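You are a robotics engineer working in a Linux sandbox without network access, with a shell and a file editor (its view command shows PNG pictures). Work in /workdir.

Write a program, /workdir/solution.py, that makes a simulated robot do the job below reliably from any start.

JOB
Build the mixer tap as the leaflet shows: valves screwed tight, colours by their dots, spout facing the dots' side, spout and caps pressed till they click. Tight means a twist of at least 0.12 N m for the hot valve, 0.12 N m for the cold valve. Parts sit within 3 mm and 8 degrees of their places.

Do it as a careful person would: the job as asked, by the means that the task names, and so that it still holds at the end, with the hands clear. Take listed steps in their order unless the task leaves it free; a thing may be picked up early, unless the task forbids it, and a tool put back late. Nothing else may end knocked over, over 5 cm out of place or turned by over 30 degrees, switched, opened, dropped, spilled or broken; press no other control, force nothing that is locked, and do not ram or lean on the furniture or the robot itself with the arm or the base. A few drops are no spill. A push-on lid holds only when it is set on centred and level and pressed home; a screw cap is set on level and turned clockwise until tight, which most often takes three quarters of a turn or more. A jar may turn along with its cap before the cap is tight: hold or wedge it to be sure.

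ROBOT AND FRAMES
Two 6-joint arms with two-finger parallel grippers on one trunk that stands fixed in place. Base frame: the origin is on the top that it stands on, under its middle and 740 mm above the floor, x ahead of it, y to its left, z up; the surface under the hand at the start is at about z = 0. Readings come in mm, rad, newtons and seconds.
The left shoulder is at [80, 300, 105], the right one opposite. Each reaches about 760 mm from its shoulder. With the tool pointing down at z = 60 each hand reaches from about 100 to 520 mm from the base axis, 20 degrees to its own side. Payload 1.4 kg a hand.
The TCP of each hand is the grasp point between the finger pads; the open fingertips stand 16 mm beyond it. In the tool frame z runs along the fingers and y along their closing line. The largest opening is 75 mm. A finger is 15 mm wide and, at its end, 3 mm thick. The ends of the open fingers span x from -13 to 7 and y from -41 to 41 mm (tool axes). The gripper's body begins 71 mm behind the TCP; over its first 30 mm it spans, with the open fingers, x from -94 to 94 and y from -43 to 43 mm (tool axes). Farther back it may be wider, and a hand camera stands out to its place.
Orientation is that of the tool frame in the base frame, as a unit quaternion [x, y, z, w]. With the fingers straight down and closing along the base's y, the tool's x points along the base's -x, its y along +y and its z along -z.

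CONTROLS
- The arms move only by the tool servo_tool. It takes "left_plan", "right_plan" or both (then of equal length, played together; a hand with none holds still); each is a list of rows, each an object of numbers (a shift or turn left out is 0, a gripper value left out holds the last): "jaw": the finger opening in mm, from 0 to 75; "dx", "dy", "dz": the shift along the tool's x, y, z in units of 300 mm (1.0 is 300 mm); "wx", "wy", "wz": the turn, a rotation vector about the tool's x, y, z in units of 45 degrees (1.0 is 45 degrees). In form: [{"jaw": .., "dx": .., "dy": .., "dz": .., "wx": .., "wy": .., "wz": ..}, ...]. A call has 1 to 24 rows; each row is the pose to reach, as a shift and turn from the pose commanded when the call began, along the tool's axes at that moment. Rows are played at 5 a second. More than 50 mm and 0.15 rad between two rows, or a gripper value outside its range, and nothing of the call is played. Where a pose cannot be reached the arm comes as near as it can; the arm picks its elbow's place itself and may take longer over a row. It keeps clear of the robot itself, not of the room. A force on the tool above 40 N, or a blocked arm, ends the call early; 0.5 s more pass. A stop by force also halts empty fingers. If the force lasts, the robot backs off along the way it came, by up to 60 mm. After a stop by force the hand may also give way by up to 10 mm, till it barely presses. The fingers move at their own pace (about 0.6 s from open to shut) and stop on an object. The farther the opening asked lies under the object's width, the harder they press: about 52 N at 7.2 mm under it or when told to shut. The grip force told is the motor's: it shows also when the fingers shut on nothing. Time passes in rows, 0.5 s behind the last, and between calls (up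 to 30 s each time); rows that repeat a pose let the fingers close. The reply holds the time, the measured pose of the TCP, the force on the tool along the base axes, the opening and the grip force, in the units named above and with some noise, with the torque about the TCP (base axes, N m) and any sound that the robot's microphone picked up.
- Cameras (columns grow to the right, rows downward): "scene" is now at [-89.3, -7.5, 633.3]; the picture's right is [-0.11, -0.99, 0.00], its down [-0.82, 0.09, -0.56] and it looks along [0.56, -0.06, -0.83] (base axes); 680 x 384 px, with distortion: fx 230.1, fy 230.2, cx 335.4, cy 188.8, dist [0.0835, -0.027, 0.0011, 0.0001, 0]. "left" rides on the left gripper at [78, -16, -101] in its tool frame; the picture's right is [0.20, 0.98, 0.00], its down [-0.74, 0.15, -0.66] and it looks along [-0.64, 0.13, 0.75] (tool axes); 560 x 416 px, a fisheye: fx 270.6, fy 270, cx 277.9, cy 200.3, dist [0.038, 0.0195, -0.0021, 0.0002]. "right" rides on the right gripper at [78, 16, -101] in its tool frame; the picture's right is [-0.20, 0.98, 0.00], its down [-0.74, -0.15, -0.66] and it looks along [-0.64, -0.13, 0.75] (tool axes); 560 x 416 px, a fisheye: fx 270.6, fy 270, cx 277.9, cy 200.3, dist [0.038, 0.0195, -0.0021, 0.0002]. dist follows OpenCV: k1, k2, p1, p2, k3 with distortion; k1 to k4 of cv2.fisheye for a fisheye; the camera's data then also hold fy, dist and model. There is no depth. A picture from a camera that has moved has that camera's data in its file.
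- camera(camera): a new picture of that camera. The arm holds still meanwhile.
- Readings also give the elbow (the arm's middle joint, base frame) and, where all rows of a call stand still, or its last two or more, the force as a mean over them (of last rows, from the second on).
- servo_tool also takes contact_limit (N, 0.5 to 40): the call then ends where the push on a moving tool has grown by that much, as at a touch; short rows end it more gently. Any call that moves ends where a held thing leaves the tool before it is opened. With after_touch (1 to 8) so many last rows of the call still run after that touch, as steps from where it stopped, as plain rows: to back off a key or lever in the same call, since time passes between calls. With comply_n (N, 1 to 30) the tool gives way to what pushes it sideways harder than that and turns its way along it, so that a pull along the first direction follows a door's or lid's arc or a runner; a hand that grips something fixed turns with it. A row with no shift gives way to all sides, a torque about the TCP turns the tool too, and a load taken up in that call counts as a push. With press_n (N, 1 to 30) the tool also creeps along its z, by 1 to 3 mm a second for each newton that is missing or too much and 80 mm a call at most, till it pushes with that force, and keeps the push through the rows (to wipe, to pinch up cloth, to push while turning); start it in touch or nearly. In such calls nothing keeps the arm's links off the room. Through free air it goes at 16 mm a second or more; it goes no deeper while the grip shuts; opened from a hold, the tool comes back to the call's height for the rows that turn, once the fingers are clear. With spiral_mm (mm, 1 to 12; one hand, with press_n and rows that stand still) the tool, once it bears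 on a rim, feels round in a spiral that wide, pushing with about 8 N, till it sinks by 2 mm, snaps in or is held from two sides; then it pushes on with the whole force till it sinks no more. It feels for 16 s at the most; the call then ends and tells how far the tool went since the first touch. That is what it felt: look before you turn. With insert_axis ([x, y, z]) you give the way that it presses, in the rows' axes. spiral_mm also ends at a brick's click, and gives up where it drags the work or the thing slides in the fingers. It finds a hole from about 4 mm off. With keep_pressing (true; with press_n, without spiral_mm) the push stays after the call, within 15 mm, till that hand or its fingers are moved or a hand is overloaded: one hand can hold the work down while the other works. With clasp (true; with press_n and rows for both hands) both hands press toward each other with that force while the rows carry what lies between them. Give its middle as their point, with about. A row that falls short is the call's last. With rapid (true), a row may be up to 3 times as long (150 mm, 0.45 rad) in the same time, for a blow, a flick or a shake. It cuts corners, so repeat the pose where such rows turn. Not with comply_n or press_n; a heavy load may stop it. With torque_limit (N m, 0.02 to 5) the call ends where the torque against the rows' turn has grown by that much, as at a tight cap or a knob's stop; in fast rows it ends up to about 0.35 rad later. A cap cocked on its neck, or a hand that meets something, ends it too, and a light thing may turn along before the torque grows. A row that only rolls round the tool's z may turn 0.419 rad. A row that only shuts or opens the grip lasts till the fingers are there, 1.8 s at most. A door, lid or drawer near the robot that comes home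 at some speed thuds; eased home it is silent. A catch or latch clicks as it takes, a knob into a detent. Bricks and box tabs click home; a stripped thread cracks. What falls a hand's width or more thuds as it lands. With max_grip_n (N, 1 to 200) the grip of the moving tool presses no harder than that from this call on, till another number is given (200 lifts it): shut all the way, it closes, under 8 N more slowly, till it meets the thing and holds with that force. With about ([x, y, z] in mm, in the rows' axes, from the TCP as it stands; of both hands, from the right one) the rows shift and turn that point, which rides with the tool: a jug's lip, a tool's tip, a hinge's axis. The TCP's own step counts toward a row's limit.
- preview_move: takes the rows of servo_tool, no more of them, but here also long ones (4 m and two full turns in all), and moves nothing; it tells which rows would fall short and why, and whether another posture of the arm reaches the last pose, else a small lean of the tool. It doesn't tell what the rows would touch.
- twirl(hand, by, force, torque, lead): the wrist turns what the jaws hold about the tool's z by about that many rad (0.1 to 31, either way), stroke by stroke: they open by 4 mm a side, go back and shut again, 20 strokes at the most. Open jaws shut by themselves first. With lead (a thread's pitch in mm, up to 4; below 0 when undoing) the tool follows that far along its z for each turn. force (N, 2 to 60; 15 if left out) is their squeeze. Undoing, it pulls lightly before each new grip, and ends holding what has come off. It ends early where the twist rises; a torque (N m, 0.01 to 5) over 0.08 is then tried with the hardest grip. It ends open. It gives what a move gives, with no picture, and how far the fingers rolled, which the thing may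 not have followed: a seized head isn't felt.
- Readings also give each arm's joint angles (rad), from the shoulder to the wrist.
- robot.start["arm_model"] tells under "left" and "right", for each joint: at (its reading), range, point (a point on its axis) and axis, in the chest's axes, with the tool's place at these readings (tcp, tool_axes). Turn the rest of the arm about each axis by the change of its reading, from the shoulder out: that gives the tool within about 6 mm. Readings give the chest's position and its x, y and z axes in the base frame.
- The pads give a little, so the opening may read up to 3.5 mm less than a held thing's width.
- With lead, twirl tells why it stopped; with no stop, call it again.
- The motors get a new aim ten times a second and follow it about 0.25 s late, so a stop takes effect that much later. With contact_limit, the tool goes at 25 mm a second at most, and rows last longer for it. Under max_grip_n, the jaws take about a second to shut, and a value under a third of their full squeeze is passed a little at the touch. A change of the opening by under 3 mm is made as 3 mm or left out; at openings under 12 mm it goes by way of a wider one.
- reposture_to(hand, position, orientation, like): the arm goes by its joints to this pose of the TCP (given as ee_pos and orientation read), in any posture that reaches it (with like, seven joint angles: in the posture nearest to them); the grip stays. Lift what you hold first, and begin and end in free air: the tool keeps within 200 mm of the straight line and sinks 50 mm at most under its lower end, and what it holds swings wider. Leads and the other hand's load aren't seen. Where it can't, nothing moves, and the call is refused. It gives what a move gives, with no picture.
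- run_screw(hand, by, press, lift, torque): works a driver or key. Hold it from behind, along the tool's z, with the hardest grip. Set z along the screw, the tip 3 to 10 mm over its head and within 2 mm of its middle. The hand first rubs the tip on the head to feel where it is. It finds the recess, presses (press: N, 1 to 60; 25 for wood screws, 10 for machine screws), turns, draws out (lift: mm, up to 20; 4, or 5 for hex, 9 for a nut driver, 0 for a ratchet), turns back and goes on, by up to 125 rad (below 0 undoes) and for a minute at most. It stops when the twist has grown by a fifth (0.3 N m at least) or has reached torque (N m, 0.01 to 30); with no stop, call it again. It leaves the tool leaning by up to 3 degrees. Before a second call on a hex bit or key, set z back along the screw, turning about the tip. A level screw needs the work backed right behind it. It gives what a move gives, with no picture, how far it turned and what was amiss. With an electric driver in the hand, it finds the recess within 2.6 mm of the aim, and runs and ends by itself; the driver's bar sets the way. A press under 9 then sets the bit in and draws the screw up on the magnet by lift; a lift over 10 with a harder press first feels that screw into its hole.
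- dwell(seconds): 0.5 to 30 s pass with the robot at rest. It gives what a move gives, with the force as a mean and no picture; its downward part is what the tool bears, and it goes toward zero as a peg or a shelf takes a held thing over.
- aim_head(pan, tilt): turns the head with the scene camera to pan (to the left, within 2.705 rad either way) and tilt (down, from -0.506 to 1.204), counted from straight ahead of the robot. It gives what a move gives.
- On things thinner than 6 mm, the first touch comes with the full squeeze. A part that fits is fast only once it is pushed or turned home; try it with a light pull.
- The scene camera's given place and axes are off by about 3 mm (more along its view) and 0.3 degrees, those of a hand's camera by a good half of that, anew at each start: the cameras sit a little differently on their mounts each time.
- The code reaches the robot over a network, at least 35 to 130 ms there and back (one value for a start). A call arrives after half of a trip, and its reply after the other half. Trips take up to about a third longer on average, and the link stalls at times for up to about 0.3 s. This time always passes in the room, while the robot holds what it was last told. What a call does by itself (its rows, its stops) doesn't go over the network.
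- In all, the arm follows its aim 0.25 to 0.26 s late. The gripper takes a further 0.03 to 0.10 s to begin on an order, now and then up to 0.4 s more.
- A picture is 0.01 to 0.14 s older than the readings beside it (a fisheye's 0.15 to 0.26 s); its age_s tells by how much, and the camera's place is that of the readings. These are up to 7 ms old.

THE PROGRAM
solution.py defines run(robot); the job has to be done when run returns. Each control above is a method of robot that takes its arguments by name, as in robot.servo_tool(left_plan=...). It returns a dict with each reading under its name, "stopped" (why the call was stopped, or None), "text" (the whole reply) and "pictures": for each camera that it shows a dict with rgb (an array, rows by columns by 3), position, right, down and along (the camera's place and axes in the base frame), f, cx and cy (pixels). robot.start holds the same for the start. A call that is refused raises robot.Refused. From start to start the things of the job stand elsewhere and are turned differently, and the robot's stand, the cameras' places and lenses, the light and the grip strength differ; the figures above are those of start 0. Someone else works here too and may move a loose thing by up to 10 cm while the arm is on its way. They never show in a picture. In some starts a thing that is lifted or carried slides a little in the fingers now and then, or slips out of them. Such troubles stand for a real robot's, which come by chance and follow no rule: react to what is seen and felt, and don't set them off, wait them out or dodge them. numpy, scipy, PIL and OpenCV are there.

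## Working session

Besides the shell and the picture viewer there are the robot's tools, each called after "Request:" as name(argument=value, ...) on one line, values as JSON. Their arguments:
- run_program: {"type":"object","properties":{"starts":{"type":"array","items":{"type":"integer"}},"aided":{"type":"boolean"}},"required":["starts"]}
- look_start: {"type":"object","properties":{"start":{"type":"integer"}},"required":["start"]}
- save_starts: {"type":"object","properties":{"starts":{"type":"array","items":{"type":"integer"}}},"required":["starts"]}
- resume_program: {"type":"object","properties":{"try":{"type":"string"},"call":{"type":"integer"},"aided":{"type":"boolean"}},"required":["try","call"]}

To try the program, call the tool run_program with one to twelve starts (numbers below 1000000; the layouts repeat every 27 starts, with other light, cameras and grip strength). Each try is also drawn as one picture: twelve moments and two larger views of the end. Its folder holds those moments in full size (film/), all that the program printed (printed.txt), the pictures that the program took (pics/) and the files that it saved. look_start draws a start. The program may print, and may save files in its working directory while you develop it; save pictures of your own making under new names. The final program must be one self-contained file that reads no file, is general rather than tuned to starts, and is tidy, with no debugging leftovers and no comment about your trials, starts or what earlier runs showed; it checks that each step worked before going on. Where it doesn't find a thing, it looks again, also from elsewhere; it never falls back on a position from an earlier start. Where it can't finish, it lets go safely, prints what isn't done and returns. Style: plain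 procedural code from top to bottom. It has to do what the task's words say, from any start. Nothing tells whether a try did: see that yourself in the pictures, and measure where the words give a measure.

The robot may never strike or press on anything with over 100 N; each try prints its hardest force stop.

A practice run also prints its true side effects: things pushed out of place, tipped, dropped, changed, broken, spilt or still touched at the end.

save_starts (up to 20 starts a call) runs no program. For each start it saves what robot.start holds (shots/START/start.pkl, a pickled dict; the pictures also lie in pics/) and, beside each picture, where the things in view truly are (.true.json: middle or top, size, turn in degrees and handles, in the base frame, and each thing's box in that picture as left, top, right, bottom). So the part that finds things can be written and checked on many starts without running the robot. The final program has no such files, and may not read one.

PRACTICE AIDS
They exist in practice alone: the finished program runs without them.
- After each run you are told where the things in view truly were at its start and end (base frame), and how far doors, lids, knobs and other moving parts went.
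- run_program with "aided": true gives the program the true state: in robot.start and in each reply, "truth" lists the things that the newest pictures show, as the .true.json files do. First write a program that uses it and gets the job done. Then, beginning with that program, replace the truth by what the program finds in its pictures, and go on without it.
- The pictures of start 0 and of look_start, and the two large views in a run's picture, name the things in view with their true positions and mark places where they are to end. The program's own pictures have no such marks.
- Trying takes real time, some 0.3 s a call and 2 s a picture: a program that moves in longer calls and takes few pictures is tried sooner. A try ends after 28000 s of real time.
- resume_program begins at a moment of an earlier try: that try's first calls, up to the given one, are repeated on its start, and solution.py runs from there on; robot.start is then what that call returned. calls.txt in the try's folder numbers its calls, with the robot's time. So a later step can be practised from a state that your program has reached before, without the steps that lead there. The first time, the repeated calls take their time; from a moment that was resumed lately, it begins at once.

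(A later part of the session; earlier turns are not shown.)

```bash
cd /workdir; python3 summ.py 053; wc -l src/*.py
```

```text
053_start0 o17 calls 204 cpu 94 | 105:sp-No R refit!108 thud feed!122 o3 R w w w z3.65/1 true0 t1 snap F12 z-2.3/-2
053_start1 o43 calls 372 cpu 187 | 224:sp-No R feed!242 o2 L~ o R w z-5.2/5 press_again@323 take_again@323 w z-1.7/8 w z-0.6/-2 w z0.54/2 w z-0.2/-1 true0 t2 snap F22 press_again!369 z-0.6/0
053_start3 o37 calls 1072 cpu 1815 | 176:sp-No R feed!194 o19 NOPLAN o12 R refit!310 pick_up!310 o3 NOPLAN o45 L drag@497 refit!504 o50 L drag@695 p4 p4 o NOPLAN o2 NOPLAN o NOPLAN o4 NOPLAN o11 L drag@770 p4 p4 p4 p4 o2 L drag@789 STOP@798(the force on the tool ) p4 p4 o2 NOPLAN o2 R drag@810 p4 p4 p4 p4 p4 o5 L drag@841 refit!843 o L drag@846 p4 o2 L drag@863 STOP@866(the force on the tool ) o6 L drag@884 STOP@892(the force on the tool ) p4 p4 p4 p4 o2 L drag@902 p4 p4 o NOPLAN o L drag@918 p4 p4 o2 L drag@934 refit!937 o2 L drag@941 STOP@948(the force on the tool ) p4 p4 o16 R pick_up!1009 o12 L drag@1048 p4 p4 o L drag@1061 STOP@1065(the force on the tool ) o NOPLAN FAILED
053_start8 o13 x o calls 239 cpu 85 | 89:sp-No R feed!105 o R w w take_again@160 take_again!173 take_again@173 take_again!187 take_again@187 take_again!202 take_again@202 take_again!212 take_again@212 take_again!226 take_again@226 take_again!237 FAILED
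053_start12 o14 calls 1418 cpu 1547 | 94:sp-No R feed!112 o R drag@116 p4 p4 o R h? w w take_again@178 z-3.8/1 press_again@198 take_again@198 w z-0.3/2 w z-0.2/3 w z-0.2/-6 w z-0.5/-1 true0 t2 STOP@253(the force on the tool ) F37 thud, thud press_again!256 zNone o zNone o zNone o51 x o2 x o4 back_out!463 o back_out!467 o71 x o7 back_out!739 o9 back_out!779 o14 back_out!832 o3 back_out!847 o back_out!852 o55 x o76 x o25 back_out!1407 o3 FAILED
053_start16 o5 calls 215 cpu 100 | 82:sp-No L feed!101 o2 L~ STOP@125(the force on the tool ) o L w z-3.2/0 press_again@171 take_again@171 w z-1.0/-2 w z0.50/-0 true-1 t2 snap F21 press_again!212 z-1.1/-2
053_start19 o39 calls 322 cpu 121 | 178:sp-No R feed!197 o L drag@203 p4 p4 p4 p4 p4 o L take_again@254 take_again@273 z-5.6/3 press_again@290 take_again@290 w z0.22/2 w z-0.3/-1 true0 t1 snap F10 reach@318 press_again!319 z-2.7/2
053_start22 o18 calls 262 cpu 99 | 133:sp-No R feed!151 o2 L refit!162 pick_up!162 o L w take_again@209 z-3.5/-0 press_again@226 take_again@226 w z0.58/-2 w z-0.4/0 true0 t3 snap F15 press_again!259 z-0.4/1
053_start23 o17 calls 227 cpu 147 | 105:sp-No R feed!123 o L~ o R w w nw true-3 t0 snap F24 z-2.2/-3
053_start24 o10 calls 277 cpu 156 | 96:sp-No R feed!114 o R~ h? back_out!137 o L h? w miss@197 take_again@225 z-4.4/-2 press_again@243 take_again@243 w z0.22/0 true0 t3 snap F21 press_again!274 z-2.0/1
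   175 src/a_kin.py
   302 src/b_space.py
   284 src/c_plan.py
   151 src/d_move.py
   156 src/e_picture.py
   123 src/f_search.py
   209 src/g_outline.py
    52 src/h_survey.py
   110 src/i_calibrate.py
   270 src/j_find.py
   210 src/k_handle.py
   449 src/l_mount.py
    18 src/z_run.py
  2509 total
```

```bash
cd /workdir; cat src/k_handle.py src/z_run.py
```

```text
# ------------------------------------------------------------------ taking up and letting go

GRIP = {"valve": 200, "cover": 30, "handle": 200, "cap": 200, "spout": 200}
PRESS = 4


def refit(picture, part):
    """Measures a loose part anew where it is expected. False if it doesn't show there."""
    kind, pose = part["kind"], part["pose"]
    searches = [(resting_doubt(kind, pose, 6 * wider, 2 * wider, 3 if kind == "valve" else 1), 20 * wider) for wider in (1, 2)]
    if kind == "spout":
        searches = [(doubt(pose, pose[0], [2, 2, 1], [0.5, 0.5, 1]), 8) if part.get("in_stand") else (doubt(pose, middle(kind, pose), 4, 2), 20)]
    for cov, reach in searches:
        fit = seek_outline(picture, kind, part["side"], pose, cov, table_solids(part), reach, 4)
        if fit["share"] > LEAST_SHARE[kind] and fit["support"] > max(15, 0.75 * reach) and (kind != "spout" or fit["strain"] < 12):
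            part["pose"] = fit["pose"]
            return True
    return False


def grip_doubt(hand, slide, pivot):
    """Covariance of a held part that may have slid and pivoted between the pads by so much."""
    tool = tool_pose(hand)
    return doubt(held_pose(hand), tool[0] + tool[1] @ PAD, np.array([1, 0.25, 1]) * slide, np.array([0.4, 1, 0.4]) * pivot, tool[1])


def measure_held(hand, picture, cov, blur=0, over=(np.zeros(3), np.eye(3))):
    """Corrects how the held part sits in the fingers, and returns the doubt left in that; None if it doesn't show.

    over: how the picture shows the surroundings shifted from where they are thought to be."""
    part, tool = ARM[hand]["held"], chain(over, tool_pose(hand))

    def attempt(pivot, slack, reach, sunk=0):
        spin = rot(1, np.radians(pivot))
        start = shifted(chain(chain(tool, (PAD - spin @ PAD, spin)), part["in_hand"]), -sunk * UP)
        return refine(picture, part["kind"], part["side"], start, cov + grip_doubt(hand, *slack), blur, table_solids(), reach)

    best = attempt(0, (0, 0), 10)
    fits = [best] + [attempt(pivot, (1.5, 4), 10) for pivot in (-18, -9, 9, 18) if part["kind"] == "valve"]
    slid = [attempt(0, (2, 3), 10, sunk) for sunk in (7, 14, 21) if part["kind"] in ("valve", "spout") and picture["camera"] == hand]
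    fits += [dict(fit, merit=fit["merit"] - 18) for fit in slid if fit and fit["merit"] > 18]
    if not any(fits) and (picture["camera"] == hand or part["kind"] == "spout"):
        fits = [attempt(0, (6, 7), 26)] + [attempt(pivot, (3, 5), 14) for pivot in (-28, -14, 14, 28) if part["kind"] != "spout"]
    best = max([fit for fit in fits if fit], key=lambda fit: fit["merit"] + 6 * (fit is best), default=None)
    if best:
        part["in_hand"] = chain(inverse(tool), best["pose"])
    return best and best["cov"]


def holding(hand):
    """Whether the part is still between the fingers. If it isn't, it will be searched for under the hand."""
    held = ARM[hand]["held"]
    if held and set_jaw(hand, 0, GRIP[held["kind"]]) < 3:
        ARM[hand]["held"] = None
        count_as_fallen(held, tool_pose(hand)[0])
    return ARM[hand]["held"] is not None


def still_there(part, hand):
    """Looks once more before a part is touched, and measures it anew if it shows well enough for that."""
    picture, before = photograph(hand), part["pose"]
    note_fixtures(picture)
    shown = in_view(picture, load_balls(part["kind"], before)[:, :3], 400).mean() > 0.45
    there = (part.get("in_stand") or shown) and refit(picture, part) or part.get("in_stand") or not shown
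    found = part["pose"]
    note_parts(picture)
    if there:
        part["pose"] = found
    else:
        part["range"] = 999
        search_again(before[0])
    return there and is_known(part)


def close_in(hand, tool):
    """Brings the open fingers to a grasp along their own direction. False if something holds them off."""
    if not settle(hand, backed(tool, 22), 1):
        return False
    if lower(hand, tool, 6, -tool[1][:, 2], 8):
        return True
    ease_off(hand, read_pose(hand)[1])
    return length(tool_pose(hand)[0] - tool[0]) < 4.5


def lift(hand, tool):
    """Raises the gripped part with the tool going to this pose, and higher where it sags or slides. True if it is held."""
    high = middle(ARM[hand]["held"]["kind"], chain(tool, ARM[hand]["held"]["in_hand"]))[2]
    for _ in range(3):
        slide(hand, tool, step=6)
        if not holding(hand):
            return False
        measure_held(hand, photograph(hand), grip_doubt(hand, 2, 3))
        short = high - middle(ARM[hand]["held"]["kind"], held_pose(hand))[2]
        tool = shifted(tool, short * UP)
        if short < 10 or joints_for(hand, tool)[1] < 0:
            break
    return True


def pick_up(part, plan):
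    """Goes near a part, looks again, and takes it if it is still there. True when it is in the hand."""
    hand, kind, planned = plan["hand"], part["kind"], part["pose"]
    if not (park(OTHER[hand]) and reach(hand, backed(plan["tool"], plan["back"]), plan["jaw"]) and still_there(part, hand)):
        return False
    found = part["pose"]
    tool = chain(found, chain(inverse(planned), plan["tool"]))
    q, room = joints_for(hand, tool)
    if (length(tool[0] - plan["tool"][0]) > 14 or length(turn_vector(found[1] @ planned[1].T)) > 0.25 or room < 0
            or clearance(hand, q, plan["jaw"], obstacles(hand))[0, 1] < -1):
        return False
    if close_in(hand, tool):
        narrowest, widest = (4, 50) if "spot" in plan else (plan["width"] - 6, plan["width"] + 4)
        if kind == "spout":
            narrowest, widest = plan["width"] - 1.8, plan["width"] + 1.8
        if narrowest < set_jaw(hand, 0, GRIP[kind]) < widest or kind == "handle" and abs(opening(hand) - plan["width"]) < 4:
            part.update(pose=None, in_hand=plan["in_hand"], gripped=plan["in_hand"],
                        width=max(plan["width"], opening(hand)), in_stand=False)
            ARM[hand]["held"] = part
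            return lift(hand, shifted(tool, plan["lift"] * UP))
    ARM[hand]["barred"].append(q)
    set_jaw(hand, plan["jaw"])
    slide(hand, backed(tool, plan["back"]), fresh=True)
    part["range"] = 0 if part.get("in_stand") else 999
    return False


def drag(part, plan):
    """Goes near a part, looks again, sets the shut fingertips down lightly and draws them along the planned way."""
    hand, planned = plan["hand"], part["pose"]
    if not (park(OTHER[hand]) and reach(hand, shifted(plan["tool"], 26 * UP), 0) and still_there(part, hand)):
        return
    shift = chain(part["pose"], chain(inverse(planned), plan["tool"]))[0] - plan["tool"][0]
    tool = shifted(plan["tool"], shift)
    if length(shift) > 12:
        return
    if settle(hand, shifted(tool, 8 * UP), 1):
        lower(hand, tool, patience=9)
        going = bear_down(hand, PRESS, np.zeros(3))
        for step in np.diff(plan["way"], axis=0):
            going = going and tool_pose(hand)[0][2] > tool[0][2] - 9 and bear_down(hand, PRESS, step)
        part["pose"] = plan["end"] if going else part["pose"]
    nudge(hand, 15 * UP, 8)
    slide(hand, shifted(tool_pose(hand), 15 * UP), fresh=True)
    part["range"] = 999


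def let_go(hand, pose):
    """Opens the fingers and draws them back from the part, which now lies at this pose."""
    part, tool = ARM[hand]["held"], tool_pose(hand)
    set_jaw(hand, min(opening(hand) + 14, part["width"] + 12))
    ARM[hand]["held"] = None
    part["pose"] = pose
    slide(hand, backed(tool, 25), step=8, fresh=True)


def lower(hand, pose, step=3.0, up=UP, patience=3.5, guided=False):
    """Lowers the tool to a pose in short steps; False if it is held up. Unless guided, it is steered at each step."""
    lag = 0
    while lag < patience:
        above = (tool_pose(hand)[0] - pose[0]) @ up
        if above < 0.6:
            return True
        down = min(above, step)
        if not (nudge(hand, -down * up) if guided else slide(hand, shifted(pose, (above - down) * up), fresh=True)):
            return False
        lag = max(0, lag + max(down, 1.5) - above + (tool_pose(hand)[0] - pose[0]) @ up)
    return False


def put_down(hand, spot):
    """Lays the held part on a spot of the table."""
    part = ARM[hand]["held"]
    tool = chain(spot, inverse(part["gripped"]))
    if not (reach(hand, shifted(tool, 30 * UP)) and holding(hand)):
        return False
    picture = photograph(hand)
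    measure_held(hand, picture, grip_doubt(hand, 2, 3))
    note_parts(picture)
    balls = load_balls(part["kind"], chain(tool, part["in_hand"]))
    if min((solid_distance(shape, balls[:, :3]) - balls[:, 3]).min() for shape in table_solids()) < 8:
        return False
    tool = shifted(tool, (0.5 - (balls[:, 2] - balls[:, 3]).min()) * UP)
    settle(hand, shifted(tool, 8 * UP), 2)
    lower(hand, tool)
    let_go(hand, spot)
    if not is_upright(spot):
        WORLD["fallen"].add(part["kind"])
    part["range"] = 999
    return True


def set_aside(hand):
    """Lays the held part on a bare spot nearby as it lay when it was taken, or failing that right under the hand."""
    for spare in (1, 2, 3, 5, 8, 12):
        if not holding(hand):
            return
        part = ARM[hand]["held"]
        poses = spot_poses(part["kind"], part["lay"])
        score = rate_places(hand, part["kind"], part["gripped"], part["width"], shifted(poses, spare * UP), 30, obstacles(hand), True)
        score -= length(poses[0] - tool_pose(hand)[0]) / 300 + RANDOM.random(len(score)) / 3
        if len(score) and score.max() > -50 and put_down(hand, some(poses, score.argmax())):
            return
    if holding(hand):
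        part, axes = ARM[hand]["held"], read_pose(hand)[1]
        lower(hand, shifted(tool_pose(hand), -lowest_point(part["kind"], held_pose(hand))[2] * UP))
        ease_off(hand, axes)
        let_go(hand, held_pose(hand))
        count_as_fallen(part, part["pose"][0])


def run(robot):
    NOW.update(robot.start, robot=robot)
    note_mounts(robot.start)
    for hand in SIDE:
        raise_arm(hand)
    left_over, square = list(STEPS), {}
    if survey_station() and survey_parts():
        while left_over and mount(*left_over[0]):
            kind, side = left_over.pop(0)
            for part in WORLD["parts"] if kind in CLICKING else ():
                if part["seated"] and part["kind"] == "handle" and side in (None, part["seated"][1]):
                    square[part["seated"][1]] = square_up(part)
        for hand in SIDE:
            set_aside(hand)
            park(hand)
    faults = [f"the {side} {kind}" if side else f"the {kind}" for kind, side in left_over]
    faults += [f"squaring the {side} handle" for side in square if not square[side]]
    print("Not done: " + ", ".join(faults) if faults else "The tap is built.")
```

```bash
cd /workdir; cat src/l_mount.py
```

```text
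# ------------------------------------------------------------------ putting parts in their places

# Offsets for the trials at a seat, along and across the direction in which the held part's place is least sure.
TRIALS = [(0, 0), (0, 0), (0, 0), (-2, 0), (2, 0), (0, 2), (0, -2), (-4.5, 0), (4.5, 0)]
# The doubt in its place with which a part is tried.
SURE = {"valve": 0.9, "cover": 3.0, "handle": 1.2, "cap": 1.2, "spout": 0.7}
THREAD, PITCH = 5.0, 5.0 / 3
FLATS = np.pi / 3
TIGHT = 0.3
CLICKING = ("cap", "spout")
SQUARE = np.radians(3.5)


def board_in(picture):
    """The board as this picture shows it, and the doubt in that: near the hand it is truer than the calibration."""
    board, fit = WORLD["board"], measure_board(picture, False, 0.42, 15)
    return (fit["pose"], 2 * fit["cov"]) if fit else (board, doubt(board, picture["eye"], 2, 0.6))


def push_down(hand, force, **options):
    down = (read_pose(hand)[1].T @ -UP).tolist()
    send(hand, [ARM[hand]["aim"] or read_pose(hand)] * 10, press_n=force, insert_axis=down, **options)


def bear(hand, push, axes):
    """A step toward pushing straight down with this force, while the soft joints try to turn the tool from these axes."""
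    force, now = np.array(NOW[hand + "_ft_force"]), read_pose(hand)
    aim = ARM[hand]["aim"] or now
    shift = unit(force * FLAT) * np.clip(0.7 * (length(force * FLAT) - 2), 0, 8) + np.clip(0.9 * (force[2] - push), -8, 8) * UP
    return send(hand, [(aim[0] + shift, turn(0.6 * turn_vector(axes @ now[1].T)) @ aim[1])] * 2)


def ease_off(hand, axes):
    """Gives way till the tool hardly presses any more, but no higher than the arm can have been bent."""
    start, bent = read_pose(hand)[0], 0.5 * NOW[hand + "_ft_force"][2] + 1
    aside = 8 + 0.5 * length(NOW[hand + "_ft_force"])
    for step in range(12):
        force, (position, turned) = np.array(NOW[hand + "_ft_force"]), read_pose(hand)
        if force[2] < 5 and length(force * FLAT) < 9 or (position - start)[2] > bent or length((position - start) * FLAT) > aside:
            break
        bear(hand, 1.5, axes if step < 3 else turned)


def least_sure(cov):
    """The largest level spread of a place, and its direction."""
    values, vectors = np.linalg.eigh(cov[..., :2, :2])
    return np.sqrt(values[..., 1]), vectors[..., 1]


def watch(hand, point, merit):
    """Brings the free hand to a view of a point on the held part. merit rates the camera's places; zero won't do."""
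    other = OTHER[hand]
    views = [view_options(other, point, near, far, openness=10) for near, far in ((140, 300), (300, 600))]
    q, score = (np.concatenate(values) for values in zip(*views))
    if not (ARM[other]["calibrated"] and len(q)):
        return False
    lowered, worth = moved(arm_solids(hand, joints(hand)), (-30 * UP, np.eye(3))), merit(true_camera(other, q)[0])
    score = np.where((worth > 0) & (clearance(other, q, 75, lowered)[:, 1] > 14), score + 8 * worth, -99)
    return any(score[k] > -50 and travel(other, q[k], 75) for k in np.argsort(-score)[:2])


def observe(hand, camera, board, cov):
    """Measures the held part against the board in a new picture. Returns the doubt left; None if it doesn't show."""
    picture = photograph(camera)
    seen, blur = board_in(picture)
    return measure_held(hand, picture, cov, carried(blur, held_pose(hand)[0] - seen[0]), chain(seen, inverse(board)))


def locate_held(hand, board, cov, views):
    """Measures the held part with both hands' cameras, and from up to so many new views while its place is in doubt."""
    def merit(eyes):
        way = held_pose(hand)[0] - eyes
        along = way[:, :, None] * way[:, None]
        error = (length(way)[:, None, None] ** 2 * np.eye(3) - along) / 500 ** 2 + along / 60 ** 2
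        after = least_sure(np.linalg.inv(np.linalg.inv(cov[:3, :3]) + np.linalg.inv(error)))[0]
        return np.maximum(0.85 - after / least_sure(cov)[0], 0)

    def looked(camera):
        left = observe(hand, camera, board, cov)
        return cov if left is None else left

    cov = looked(hand)
    if not is_parked(OTHER[hand]):
        cov = looked(OTHER[hand])
    for _ in range(views):
        if least_sure(cov)[0] < SURE[ARM[hand]["held"]["kind"]] or not watch(hand, held_pose(hand)[0] + 6 * UP, merit):
            break
        cov = looked(OTHER[hand])
    return cov


def feed(hand, seat):
    """Feeds the held part past the mouth of its seat, which is given in the board's frame. True if it shows there."""
    part, board = ARM[hand]["held"], WORLD["board"]
    kind, entry = part["kind"], ENTRY_Z[part["kind"]]

    def tool_at(z, aside=0):
        return shifted(chain(chain(board, (seat[0] * FLAT + z * UP, seat[1])), inverse(part["in_hand"])), aside)

    def stirred(cov, slide, pivot):
        return cov + grip_doubt(hand, slide, pivot) + doubt(seat, seat[0], slide / 2, 0.2)

    if not (reach(hand, tool_at(entry + HOVER + 3)) and holding(hand)):
        return False
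    board, cov = board_in(photograph(hand))[0], np.zeros((6, 6))
    for trial, (along, across) in enumerate(TRIALS):
        for views in (2, 1, 0):
            cov = locate_held(hand, board, stirred(cov, 2.5, 3) if views == 2 and trial % 3 == 0 else stirred(cov, 0.4, 0.2), views)
            way = np.r_[least_sure(cov)[1], 0]
            aside = along * way + across * np.cross(UP, way)
            goal, tool = tool_at(entry + HOVER, aside), tool_pose(hand)
            q, room = joints_for(hand, tool_at(seat[0][2]))
            if length(turn_vector(goal[1] @ tool[1].T)) > 0.17 or room < 0 or clearance(hand, q, opening(hand), table_solids()).min() < -3:
                return False
            settle(hand, goal, 0.7)
            if length((goal[0] - tool[0]) * FLAT) < 2.5:
                break
        axes = read_pose(hand)[1]
        lower(hand, tool_at(entry - 1, aside), patience=4.5)
        if not lower(hand, tool_at(seat[0][2] + (2 if kind == "spout" else -2)), 3, patience=6, guided=True) and kind == "valve" and trial > 1:
            push_down(hand, 10, spiral_mm=4)
        if NOW["clicked"]:
            return True
        if not holding(hand):
            return False
        ease_off(hand, axes)
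        cov = locate_held(hand, board, stirred(cov, 1.5, 2), 0)
        foot = chain(inverse(board), held_pose(hand))[0]
        if foot[2] < PAST[kind] and length((foot - seat[0]) * FLAT) < 6:
            return True
        if abs(foot[2] - entry) < 6:
            gain = cov[2] / (cov[2, 2] + 0.5)
            part["in_hand"] = chain(inverse(tool_pose(hand)), nudged(held_pose(hand), gain * (entry + 0.3 - foot[2])))
            cov = cov - np.outer(gain, cov[2])
        nudge(hand, (entry + HOVER - foot[2]) * UP)
        settle(hand, shifted(tool_pose(hand), (entry + HOVER + 2 - held_pose(hand)[0][2]) * UP), 2)
    return False


def face_front(hand, part):
    """Turns the spout, gripped loose in its socket, till its outlet is straight ahead. After the click it is locked."""
    foot, axes = part["pose"]
    outlet = foot + axes @ SPOUT_LINE[-2]
    for _ in range(4):
        if not watch(hand, outlet, lambda eyes: np.maximum(3 * length(np.cross(unit(outlet - eyes), axes[:, 0])) - 2.2, 0.01)):
            break
        seen = off_seat(photograph(OTHER[hand]), part, [0.4, 0.4, 2], 1.2, np.radians(np.arange(-15, 16, 3)))
        if seen and seen["blur"] < np.radians(1):
            if abs(seen["yaw"]) < np.radians(1.5):
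                break
            slide(hand, swung(tool_pose(hand), foot, -seen["yaw"]), fresh=True)
    park(OTHER[hand])


def press_home(hand, part):
    """Pushes the held part down, harder step by step, till there is a click. Then takes the push off."""
    if part["kind"] == "spout" and not NOW["clicked"]:
        face_front(hand, part)
    (start, axes), push = read_pose(hand), 6.0
    for _ in range(45):
        if NOW["clicked"] or length((read_pose(hand)[0] - start) * [2, 2, 1]) > 32 or not bear(hand, push, axes):
            break
        push += 2 if length(NOW[hand + "_ft_force"] * FLAT) < 7 else 0.3
    ease_off(hand, axes)


def release(plan):
    set_jaw(plan["hand"], plan["jaw"])
    slide(plan["hand"], backed(tool_pose(plan["hand"]), BACK_OFF), fresh=True)


def on_axis(in_hand):
    """Whether a grip lies on the part's own axis, so that a push goes straight down it."""
    return length(inverse(in_hand)[0] * FLAT) < 18


def share_of_turn(pick, foot, angle, solids):
    """How much of a turn about a part's foot the arm can make with this grasp, and still let go."""
    tools = swung(pick["tool"], foot, angle * np.arange(1, 13) / 12)
    ratings = [rate(pick["hand"], way, pick["jaw"], solids) for way in (tools, backed(tools, BACK_OFF))]
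    return np.cumprod(np.min(ratings, 0) > -50).mean()


def take_again(part, pose, angle=0.0):
    """Grips a part that stands on the board at this pose, to turn it by an angle or else to press it. Returns the grasp, or None."""
    kind, plans = part["kind"], []
    for hand in working_hands():
        solids = obstacles(hand, part, other=PARK)
        plans += [dict(pick, share=share_of_turn(pick, pose[0], angle, solids) if angle else float(on_axis(pick["in_hand"])))
                  for pick in picks(hand, part, pose, solids)]
    plan = max((pick for pick in plans if pick["share"]), default=None,
               key=lambda pick: pick["score"] + 8 * pick["share"] - 8 * pick["tool"][1][2, 2] * (kind != "spout") + RANDOM.random() / 2)
    hand = plan and plan["hand"]
    if not (plan and park(OTHER[hand]) and reach(hand, backed(plan["tool"], BACK_OFF), plan["jaw"])):
        return None
    tool = chain(board_in(photograph(hand))[0], chain(inverse(WORLD["board"]), plan["tool"]))
    if close_in(hand, tool) and abs(set_jaw(hand, 0, GRIP[kind]) - plan["width"]) < 5:
        return plan
    release(plan)
    return None


def turn_by(part, pose, angle):
    """Turns a part that stands on the board at this pose by as much of an angle as one stroke allows. Returns that much."""
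    plan = take_again(part, pose, angle)
    if not plan:
        return 0.0
    hand, angle = plan["hand"], angle * plan["share"]
    tool = tool_pose(hand)
    tools = swung(tool, chain(tool, plan["in_hand"])[0], np.linspace(0, angle, int(abs(angle) / 0.1) + 2)[1:])
    if send(hand, [as_read(hand, step) for step in zip(*tools)], fresh=True):
        settle(hand, some(tools, -1), 1)
    gone = yaw_of(tool_pose(hand)[1] @ tool[1].T)
    release(plan)
    return gone


def off_front(pose):
    """The turn that would make the spout face the dots' side."""
    return yaw_of(WORLD["board"][1] @ pose[1].T)


def turn_to_front(part):
    """Turns the spout, while it is loose in its socket, stroke by stroke till it about faces the dots' side."""
    for _ in range(6):
        pose = part["pose"]
        if abs(off_front(pose)) < 0.1:
            part["pose"] = pose[0], WORLD["board"][1]
            return True
        if not part["clicked"]:
            part["pose"] = swung(pose, pose[0], turn_by(part, shifted(pose, 4 * UP), off_front(pose)))
    return False


def press_again(part, high):
    """Presses a part home that stands this high over its seat."""
    plan = take_again(part, shifted(part["pose"], high * UP))
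    if plan:
        if part["kind"] in CLICKING:
            press_home(plan["hand"], part)
        else:
            axes = read_pose(plan["hand"])[1]
            push_down(plan["hand"], 10, spiral_mm=3)
            ease_off(plan["hand"], axes)
        release(plan)


def off_seat(picture, part, shifts=(0.4, 0.4, 5), tilt=0.5, turns=(0,)):
    """How far over its seat a picture shows a part, how far turned, and the doubt in that turn. None if it isn't there."""
    kind, board = part["kind"], board_in(picture)[0]
    seat = chain(board, chain(inverse(WORLD["board"]), part["pose"]))
    others = table_solids(part, WORLD["board"]) + moved(SOLIDS["board"], board)
    cov = doubt(seat, seat[0], shifts, [tilt, tilt, 5])
    fits = [seek_outline(picture, kind, part["side"], (seat[0], rot(2, angle) @ seat[1]), cov, others, 4 + 2 * shifts[2]) for angle in turns]
    fit = max(fits, key=lambda fit: fit["merit"])
    if fit["share"] < LEAST_SHARE[kind]:
        return None
    return dict(high=(fit["pose"][0] - seat[0])[2], yaw=yaw_of(fit["pose"][1] @ seat[1].T), blur=np.sqrt(fit["cov"][5, 5]))


def checked_height(part):
    """How far over its seat a part stands, as the nearer hand or else a view from elsewhere shows it; None if it isn't there."""
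    hand = min(working_hands(), key=lambda hand: length(tool_pose(hand)[0] - part["pose"][0]))
    seen = off_seat(photograph(hand), part) if length(tool_pose(hand)[0] - part["pose"][0]) < 200 else None
    for near, far in ((150, 220), (200, 280)):
        if seen is None or seen["high"] > 2.5:
            picture = look_at(middle(part["kind"], part["pose"]), near, far, part)
            seen = picture and off_seat(picture, part) or seen
    return seen and seen["high"]


def square_up(part):
    """Looks at a mounted handle, and turns it back if two views in a row show that it isn't square to the board.

    False if it was last seen well out of square."""
    foot, last, out = part["pose"][0], None, 0
    for _ in range(8):
        picture = look_at(foot + 33 * UP, 130, 210)
        seen = picture and off_seat(picture, part, [0.4, 0.4, 0.6], 0.5, np.radians(np.arange(-40, 41, 10)))
        if not seen:
            continue
        out = abs(seen["yaw"])
        if out < SQUARE:
            break
        agreed, last = last is not None and abs(seen["yaw"] - last) < SQUARE, seen["yaw"]
        if agreed and turn_by(part, swung(part["pose"], foot, last), -last):
            last = None
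    return out < 2 * SQUARE


def nut_grips(board, side, yaws, lean, high):
    """Tool poses that hold the nut of a valve standing this high over its seat."""
    foot = board[0] + board[1] @ [SOCKET_X[side], 0, SEAT_Z["valve"]] + np.reshape(high, (-1, 1)) * UP
    return around(foot + 27.5 * UP, tool_axes(yaws, lean), foot[:, 2] + 23.5)


def stroke_plan(side):
    """The hand, lean, first heading and sweep that turn a valve farthest at one go."""
    yaws, options = np.radians(np.arange(360, -360, -5.0)), []
    for hand in SIDE:
        solids = obstacles(hand, other=PARK)
        for lean in np.radians([0, 12, 24, 36, 48, -12]):
            low, high = (nut_grips(WORLD["board"], side, yaws, lean, z) for z in (1, THREAD))
            good = (rate(hand, low, 42, solids) > -2) & (rate(hand, backed(high, BACK_OFF), 42, solids) > -2.5)
            run = 0
            for yaw, usable_here in zip(yaws, good & ARM[hand]["calibrated"]):
                run = run + 1 if usable_here else 0
                sweep = np.radians(5 * (run - 1))
                options.append((min(sweep, 3.7) - 2.5 * abs(lean) + 0.1 * sweep, hand, lean, yaw + sweep, sweep))
    return max((option for option in options if option[4] > 0.65), default=[0])[1:]


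def screw_down(part):
    """Turns a valve clockwise, stroke by stroke, till it twice resists with a firm twist."""
    side, plan = part["side"], stroke_plan(part["side"])
    if not plan:
        return False
    hand, lean, first, sweep = plan
    board, turned = WORLD["board"], 0.0

    def grips(yaws, turns):
        return nut_grips(board, side, np.atleast_1d(yaws), lean, np.maximum(THREAD - PITCH * turns / (2 * np.pi) - 0.5, 0))

    def swing(start, end, turns, **options):
        yaws = np.linspace(start, end, int(abs(end - start) / 0.135) + 2)[1:]
        poses = zip(*grips(yaws, turns + max(start - end, 0) * np.linspace(0, 1, len(yaws))))
        return send(hand, [as_read(hand, pose) for pose in poses], **options)

    if not (park(OTHER[hand]) and reach(hand, backed(some(grips(first, 0), 0), BACK_OFF), 42)):
        return False
    board, yaw, stops = board_in(photograph(hand))[0], first, 0
    for _ in range(40):
        if turned > 5 * 2 * np.pi or not settle(hand, some(grips(yaw, turned), 0), 1) or not 19 < set_jaw(hand, 0, 30) < 27:
            break
        end = max(first - sweep, yaw - 3.45)
        while stops < 2 and yaw > end + 0.25:
            before = tool_pose(hand)[1]
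            free = swing(yaw, end, turned, torque_limit=TIGHT)
            gone = yaw - end if free else -turn_vector(tool_pose(hand)[1] @ before.T)[2]
            resisted = "torque" in (NOW["stopped"] or "")
            yaw, turned, stops = yaw - gone, turned + gone, 0 if not resisted else stops + 1 if gone < 0.35 else 1
            if not resisted:
                break
        if stops == 2:
            break
        set_jaw(hand, 42)
        back = min(yaw + FLATS * max(np.floor((first - yaw) / FLATS + 0.01), 1), first)
        swing(yaw, back, turned, fresh=True)
        yaw = back
    set_jaw(hand, 42)
    slide(hand, backed(tool_pose(hand), BACK_OFF), fresh=True)
    return stops == 2


def make_fast(part):
    """Screws or presses a part down on its seat till it shows there and is tight or has clicked. False if it won't."""
    NOW["clicked"] = part["clicked"]
    for _ in range(6):
        tight = part["kind"] != "valve" or screw_down(part)
        high = checked_height(part)
        if part["kind"] in CLICKING and NOW["clicked"]:
            return True
        if high is None:
            count_as_fallen(part, part["pose"][0])
            return False
        if part["kind"] not in CLICKING and tight and high < 2.5:
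            return True
        if part["kind"] != "valve":
            press_again(part, max(high, 1.5))
    return False


def put_in_place(hand, side, loosely):
    """Takes the held part to its seat and lets it go there. One that clicks is pressed first, unless it is to stay loose."""
    part, NOW["clicked"] = ARM[hand]["held"], False
    kind = part["kind"]
    for _ in range(3):
        score, seat = best_seat(hand, kind, side, part["in_hand"], part["width"], obstacles(hand))
        fed = score > -50 and feed(hand, chain(inverse(WORLD["board"]), seat))
        if fed or not holding(hand):
            break
    press = fed and not loosely and (kind == "cap" or kind == "spout" and on_axis(part["in_hand"]) and abs(off_front(seat)) < 0.1)
    if not (press and kind == "spout"):
        park(OTHER[hand])
    if fed:
        if press:
            press_home(hand, dict(part, pose=seat))
        part.update(seated=(kind, side), clicked=NOW["clicked"])
        let_go(hand, shifted(seat, -THREAD * UP * (kind == "valve")))


def plan_for(parts, side):
    """The part to take next and how: straight to its seat, by way of a better spot, or first dragged out of a tight place."""
    tight = []
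    for planner in (lambda part: direct_plan(part, part["pose"], side), lambda part: detour_plan(part, side), swing_plan, drag_plan):
        plans = [(part, plan) for part in parts for plan in [planner(part)] if plan]
        for part, plan in sorted(plans, key=lambda pair: -pair[1]["score"]):
            easy = plan["score"] > -3.3 or "spot" in plan and plan["ease"] > -2.6 or part["kind"] == "spout"
            if plan["gain"] > 0.3 if "gain" in plan else easy:
                return part, plan
            tight.append((part, plan))
    return tight[0] if tight else (None, None)


def mount(kind, side, loosely=False):
    """Finds a part of this kind and gets it to its seat, trying again after whatever goes amiss on the way.

    Where the spout on its stand bars the way to a part, it waits loosely in its socket till its turn comes."""
    searches, dead_ends = 0, 0
    for _ in range(28):
        for hand in SIDE:
            set_aside(hand)
        for part in [part for part in WORLD["parts"] if part["seated"] == (kind, side)]:
            done = (kind != "spout" or turn_to_front(part)) and (loosely or make_fast(part))
            if done or is_known(part):
                return done
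        parts = find_parts(kind, side, 1)
        if not parts:
            searches += 1
            if searches > 3:
                return False
            WORLD["fallen"].add(kind)
            search_again(WORLD["search_centre"])
            continue
        part, plan = plan_for(parts, side)
        if not plan or plan.get("gain", 9) < 0.6:
            spouts = [spout for spout in loose_parts("spout") if spout is not parts[0] and length(spout["pose"][0] - parts[0]["pose"][0]) < 250]
            if spouts and mount("spout", None, True):
                continue
        if not plan:
            dead_ends += 1
            if dead_ends > 8:
                return False
            for part in parts:
                part["range"] = 0 if part.get("in_stand") else 999
            continue
        hand, part["lay"] = plan["hand"], part["pose"]
        if "way" in plan:
            drag(part, plan)
            continue
        if not pick_up(part, plan):
            continue
        if "spot" in plan:
            put_down(hand, plan["spot"])
        else:
            put_in_place(hand, side, loosely)
    return False
```

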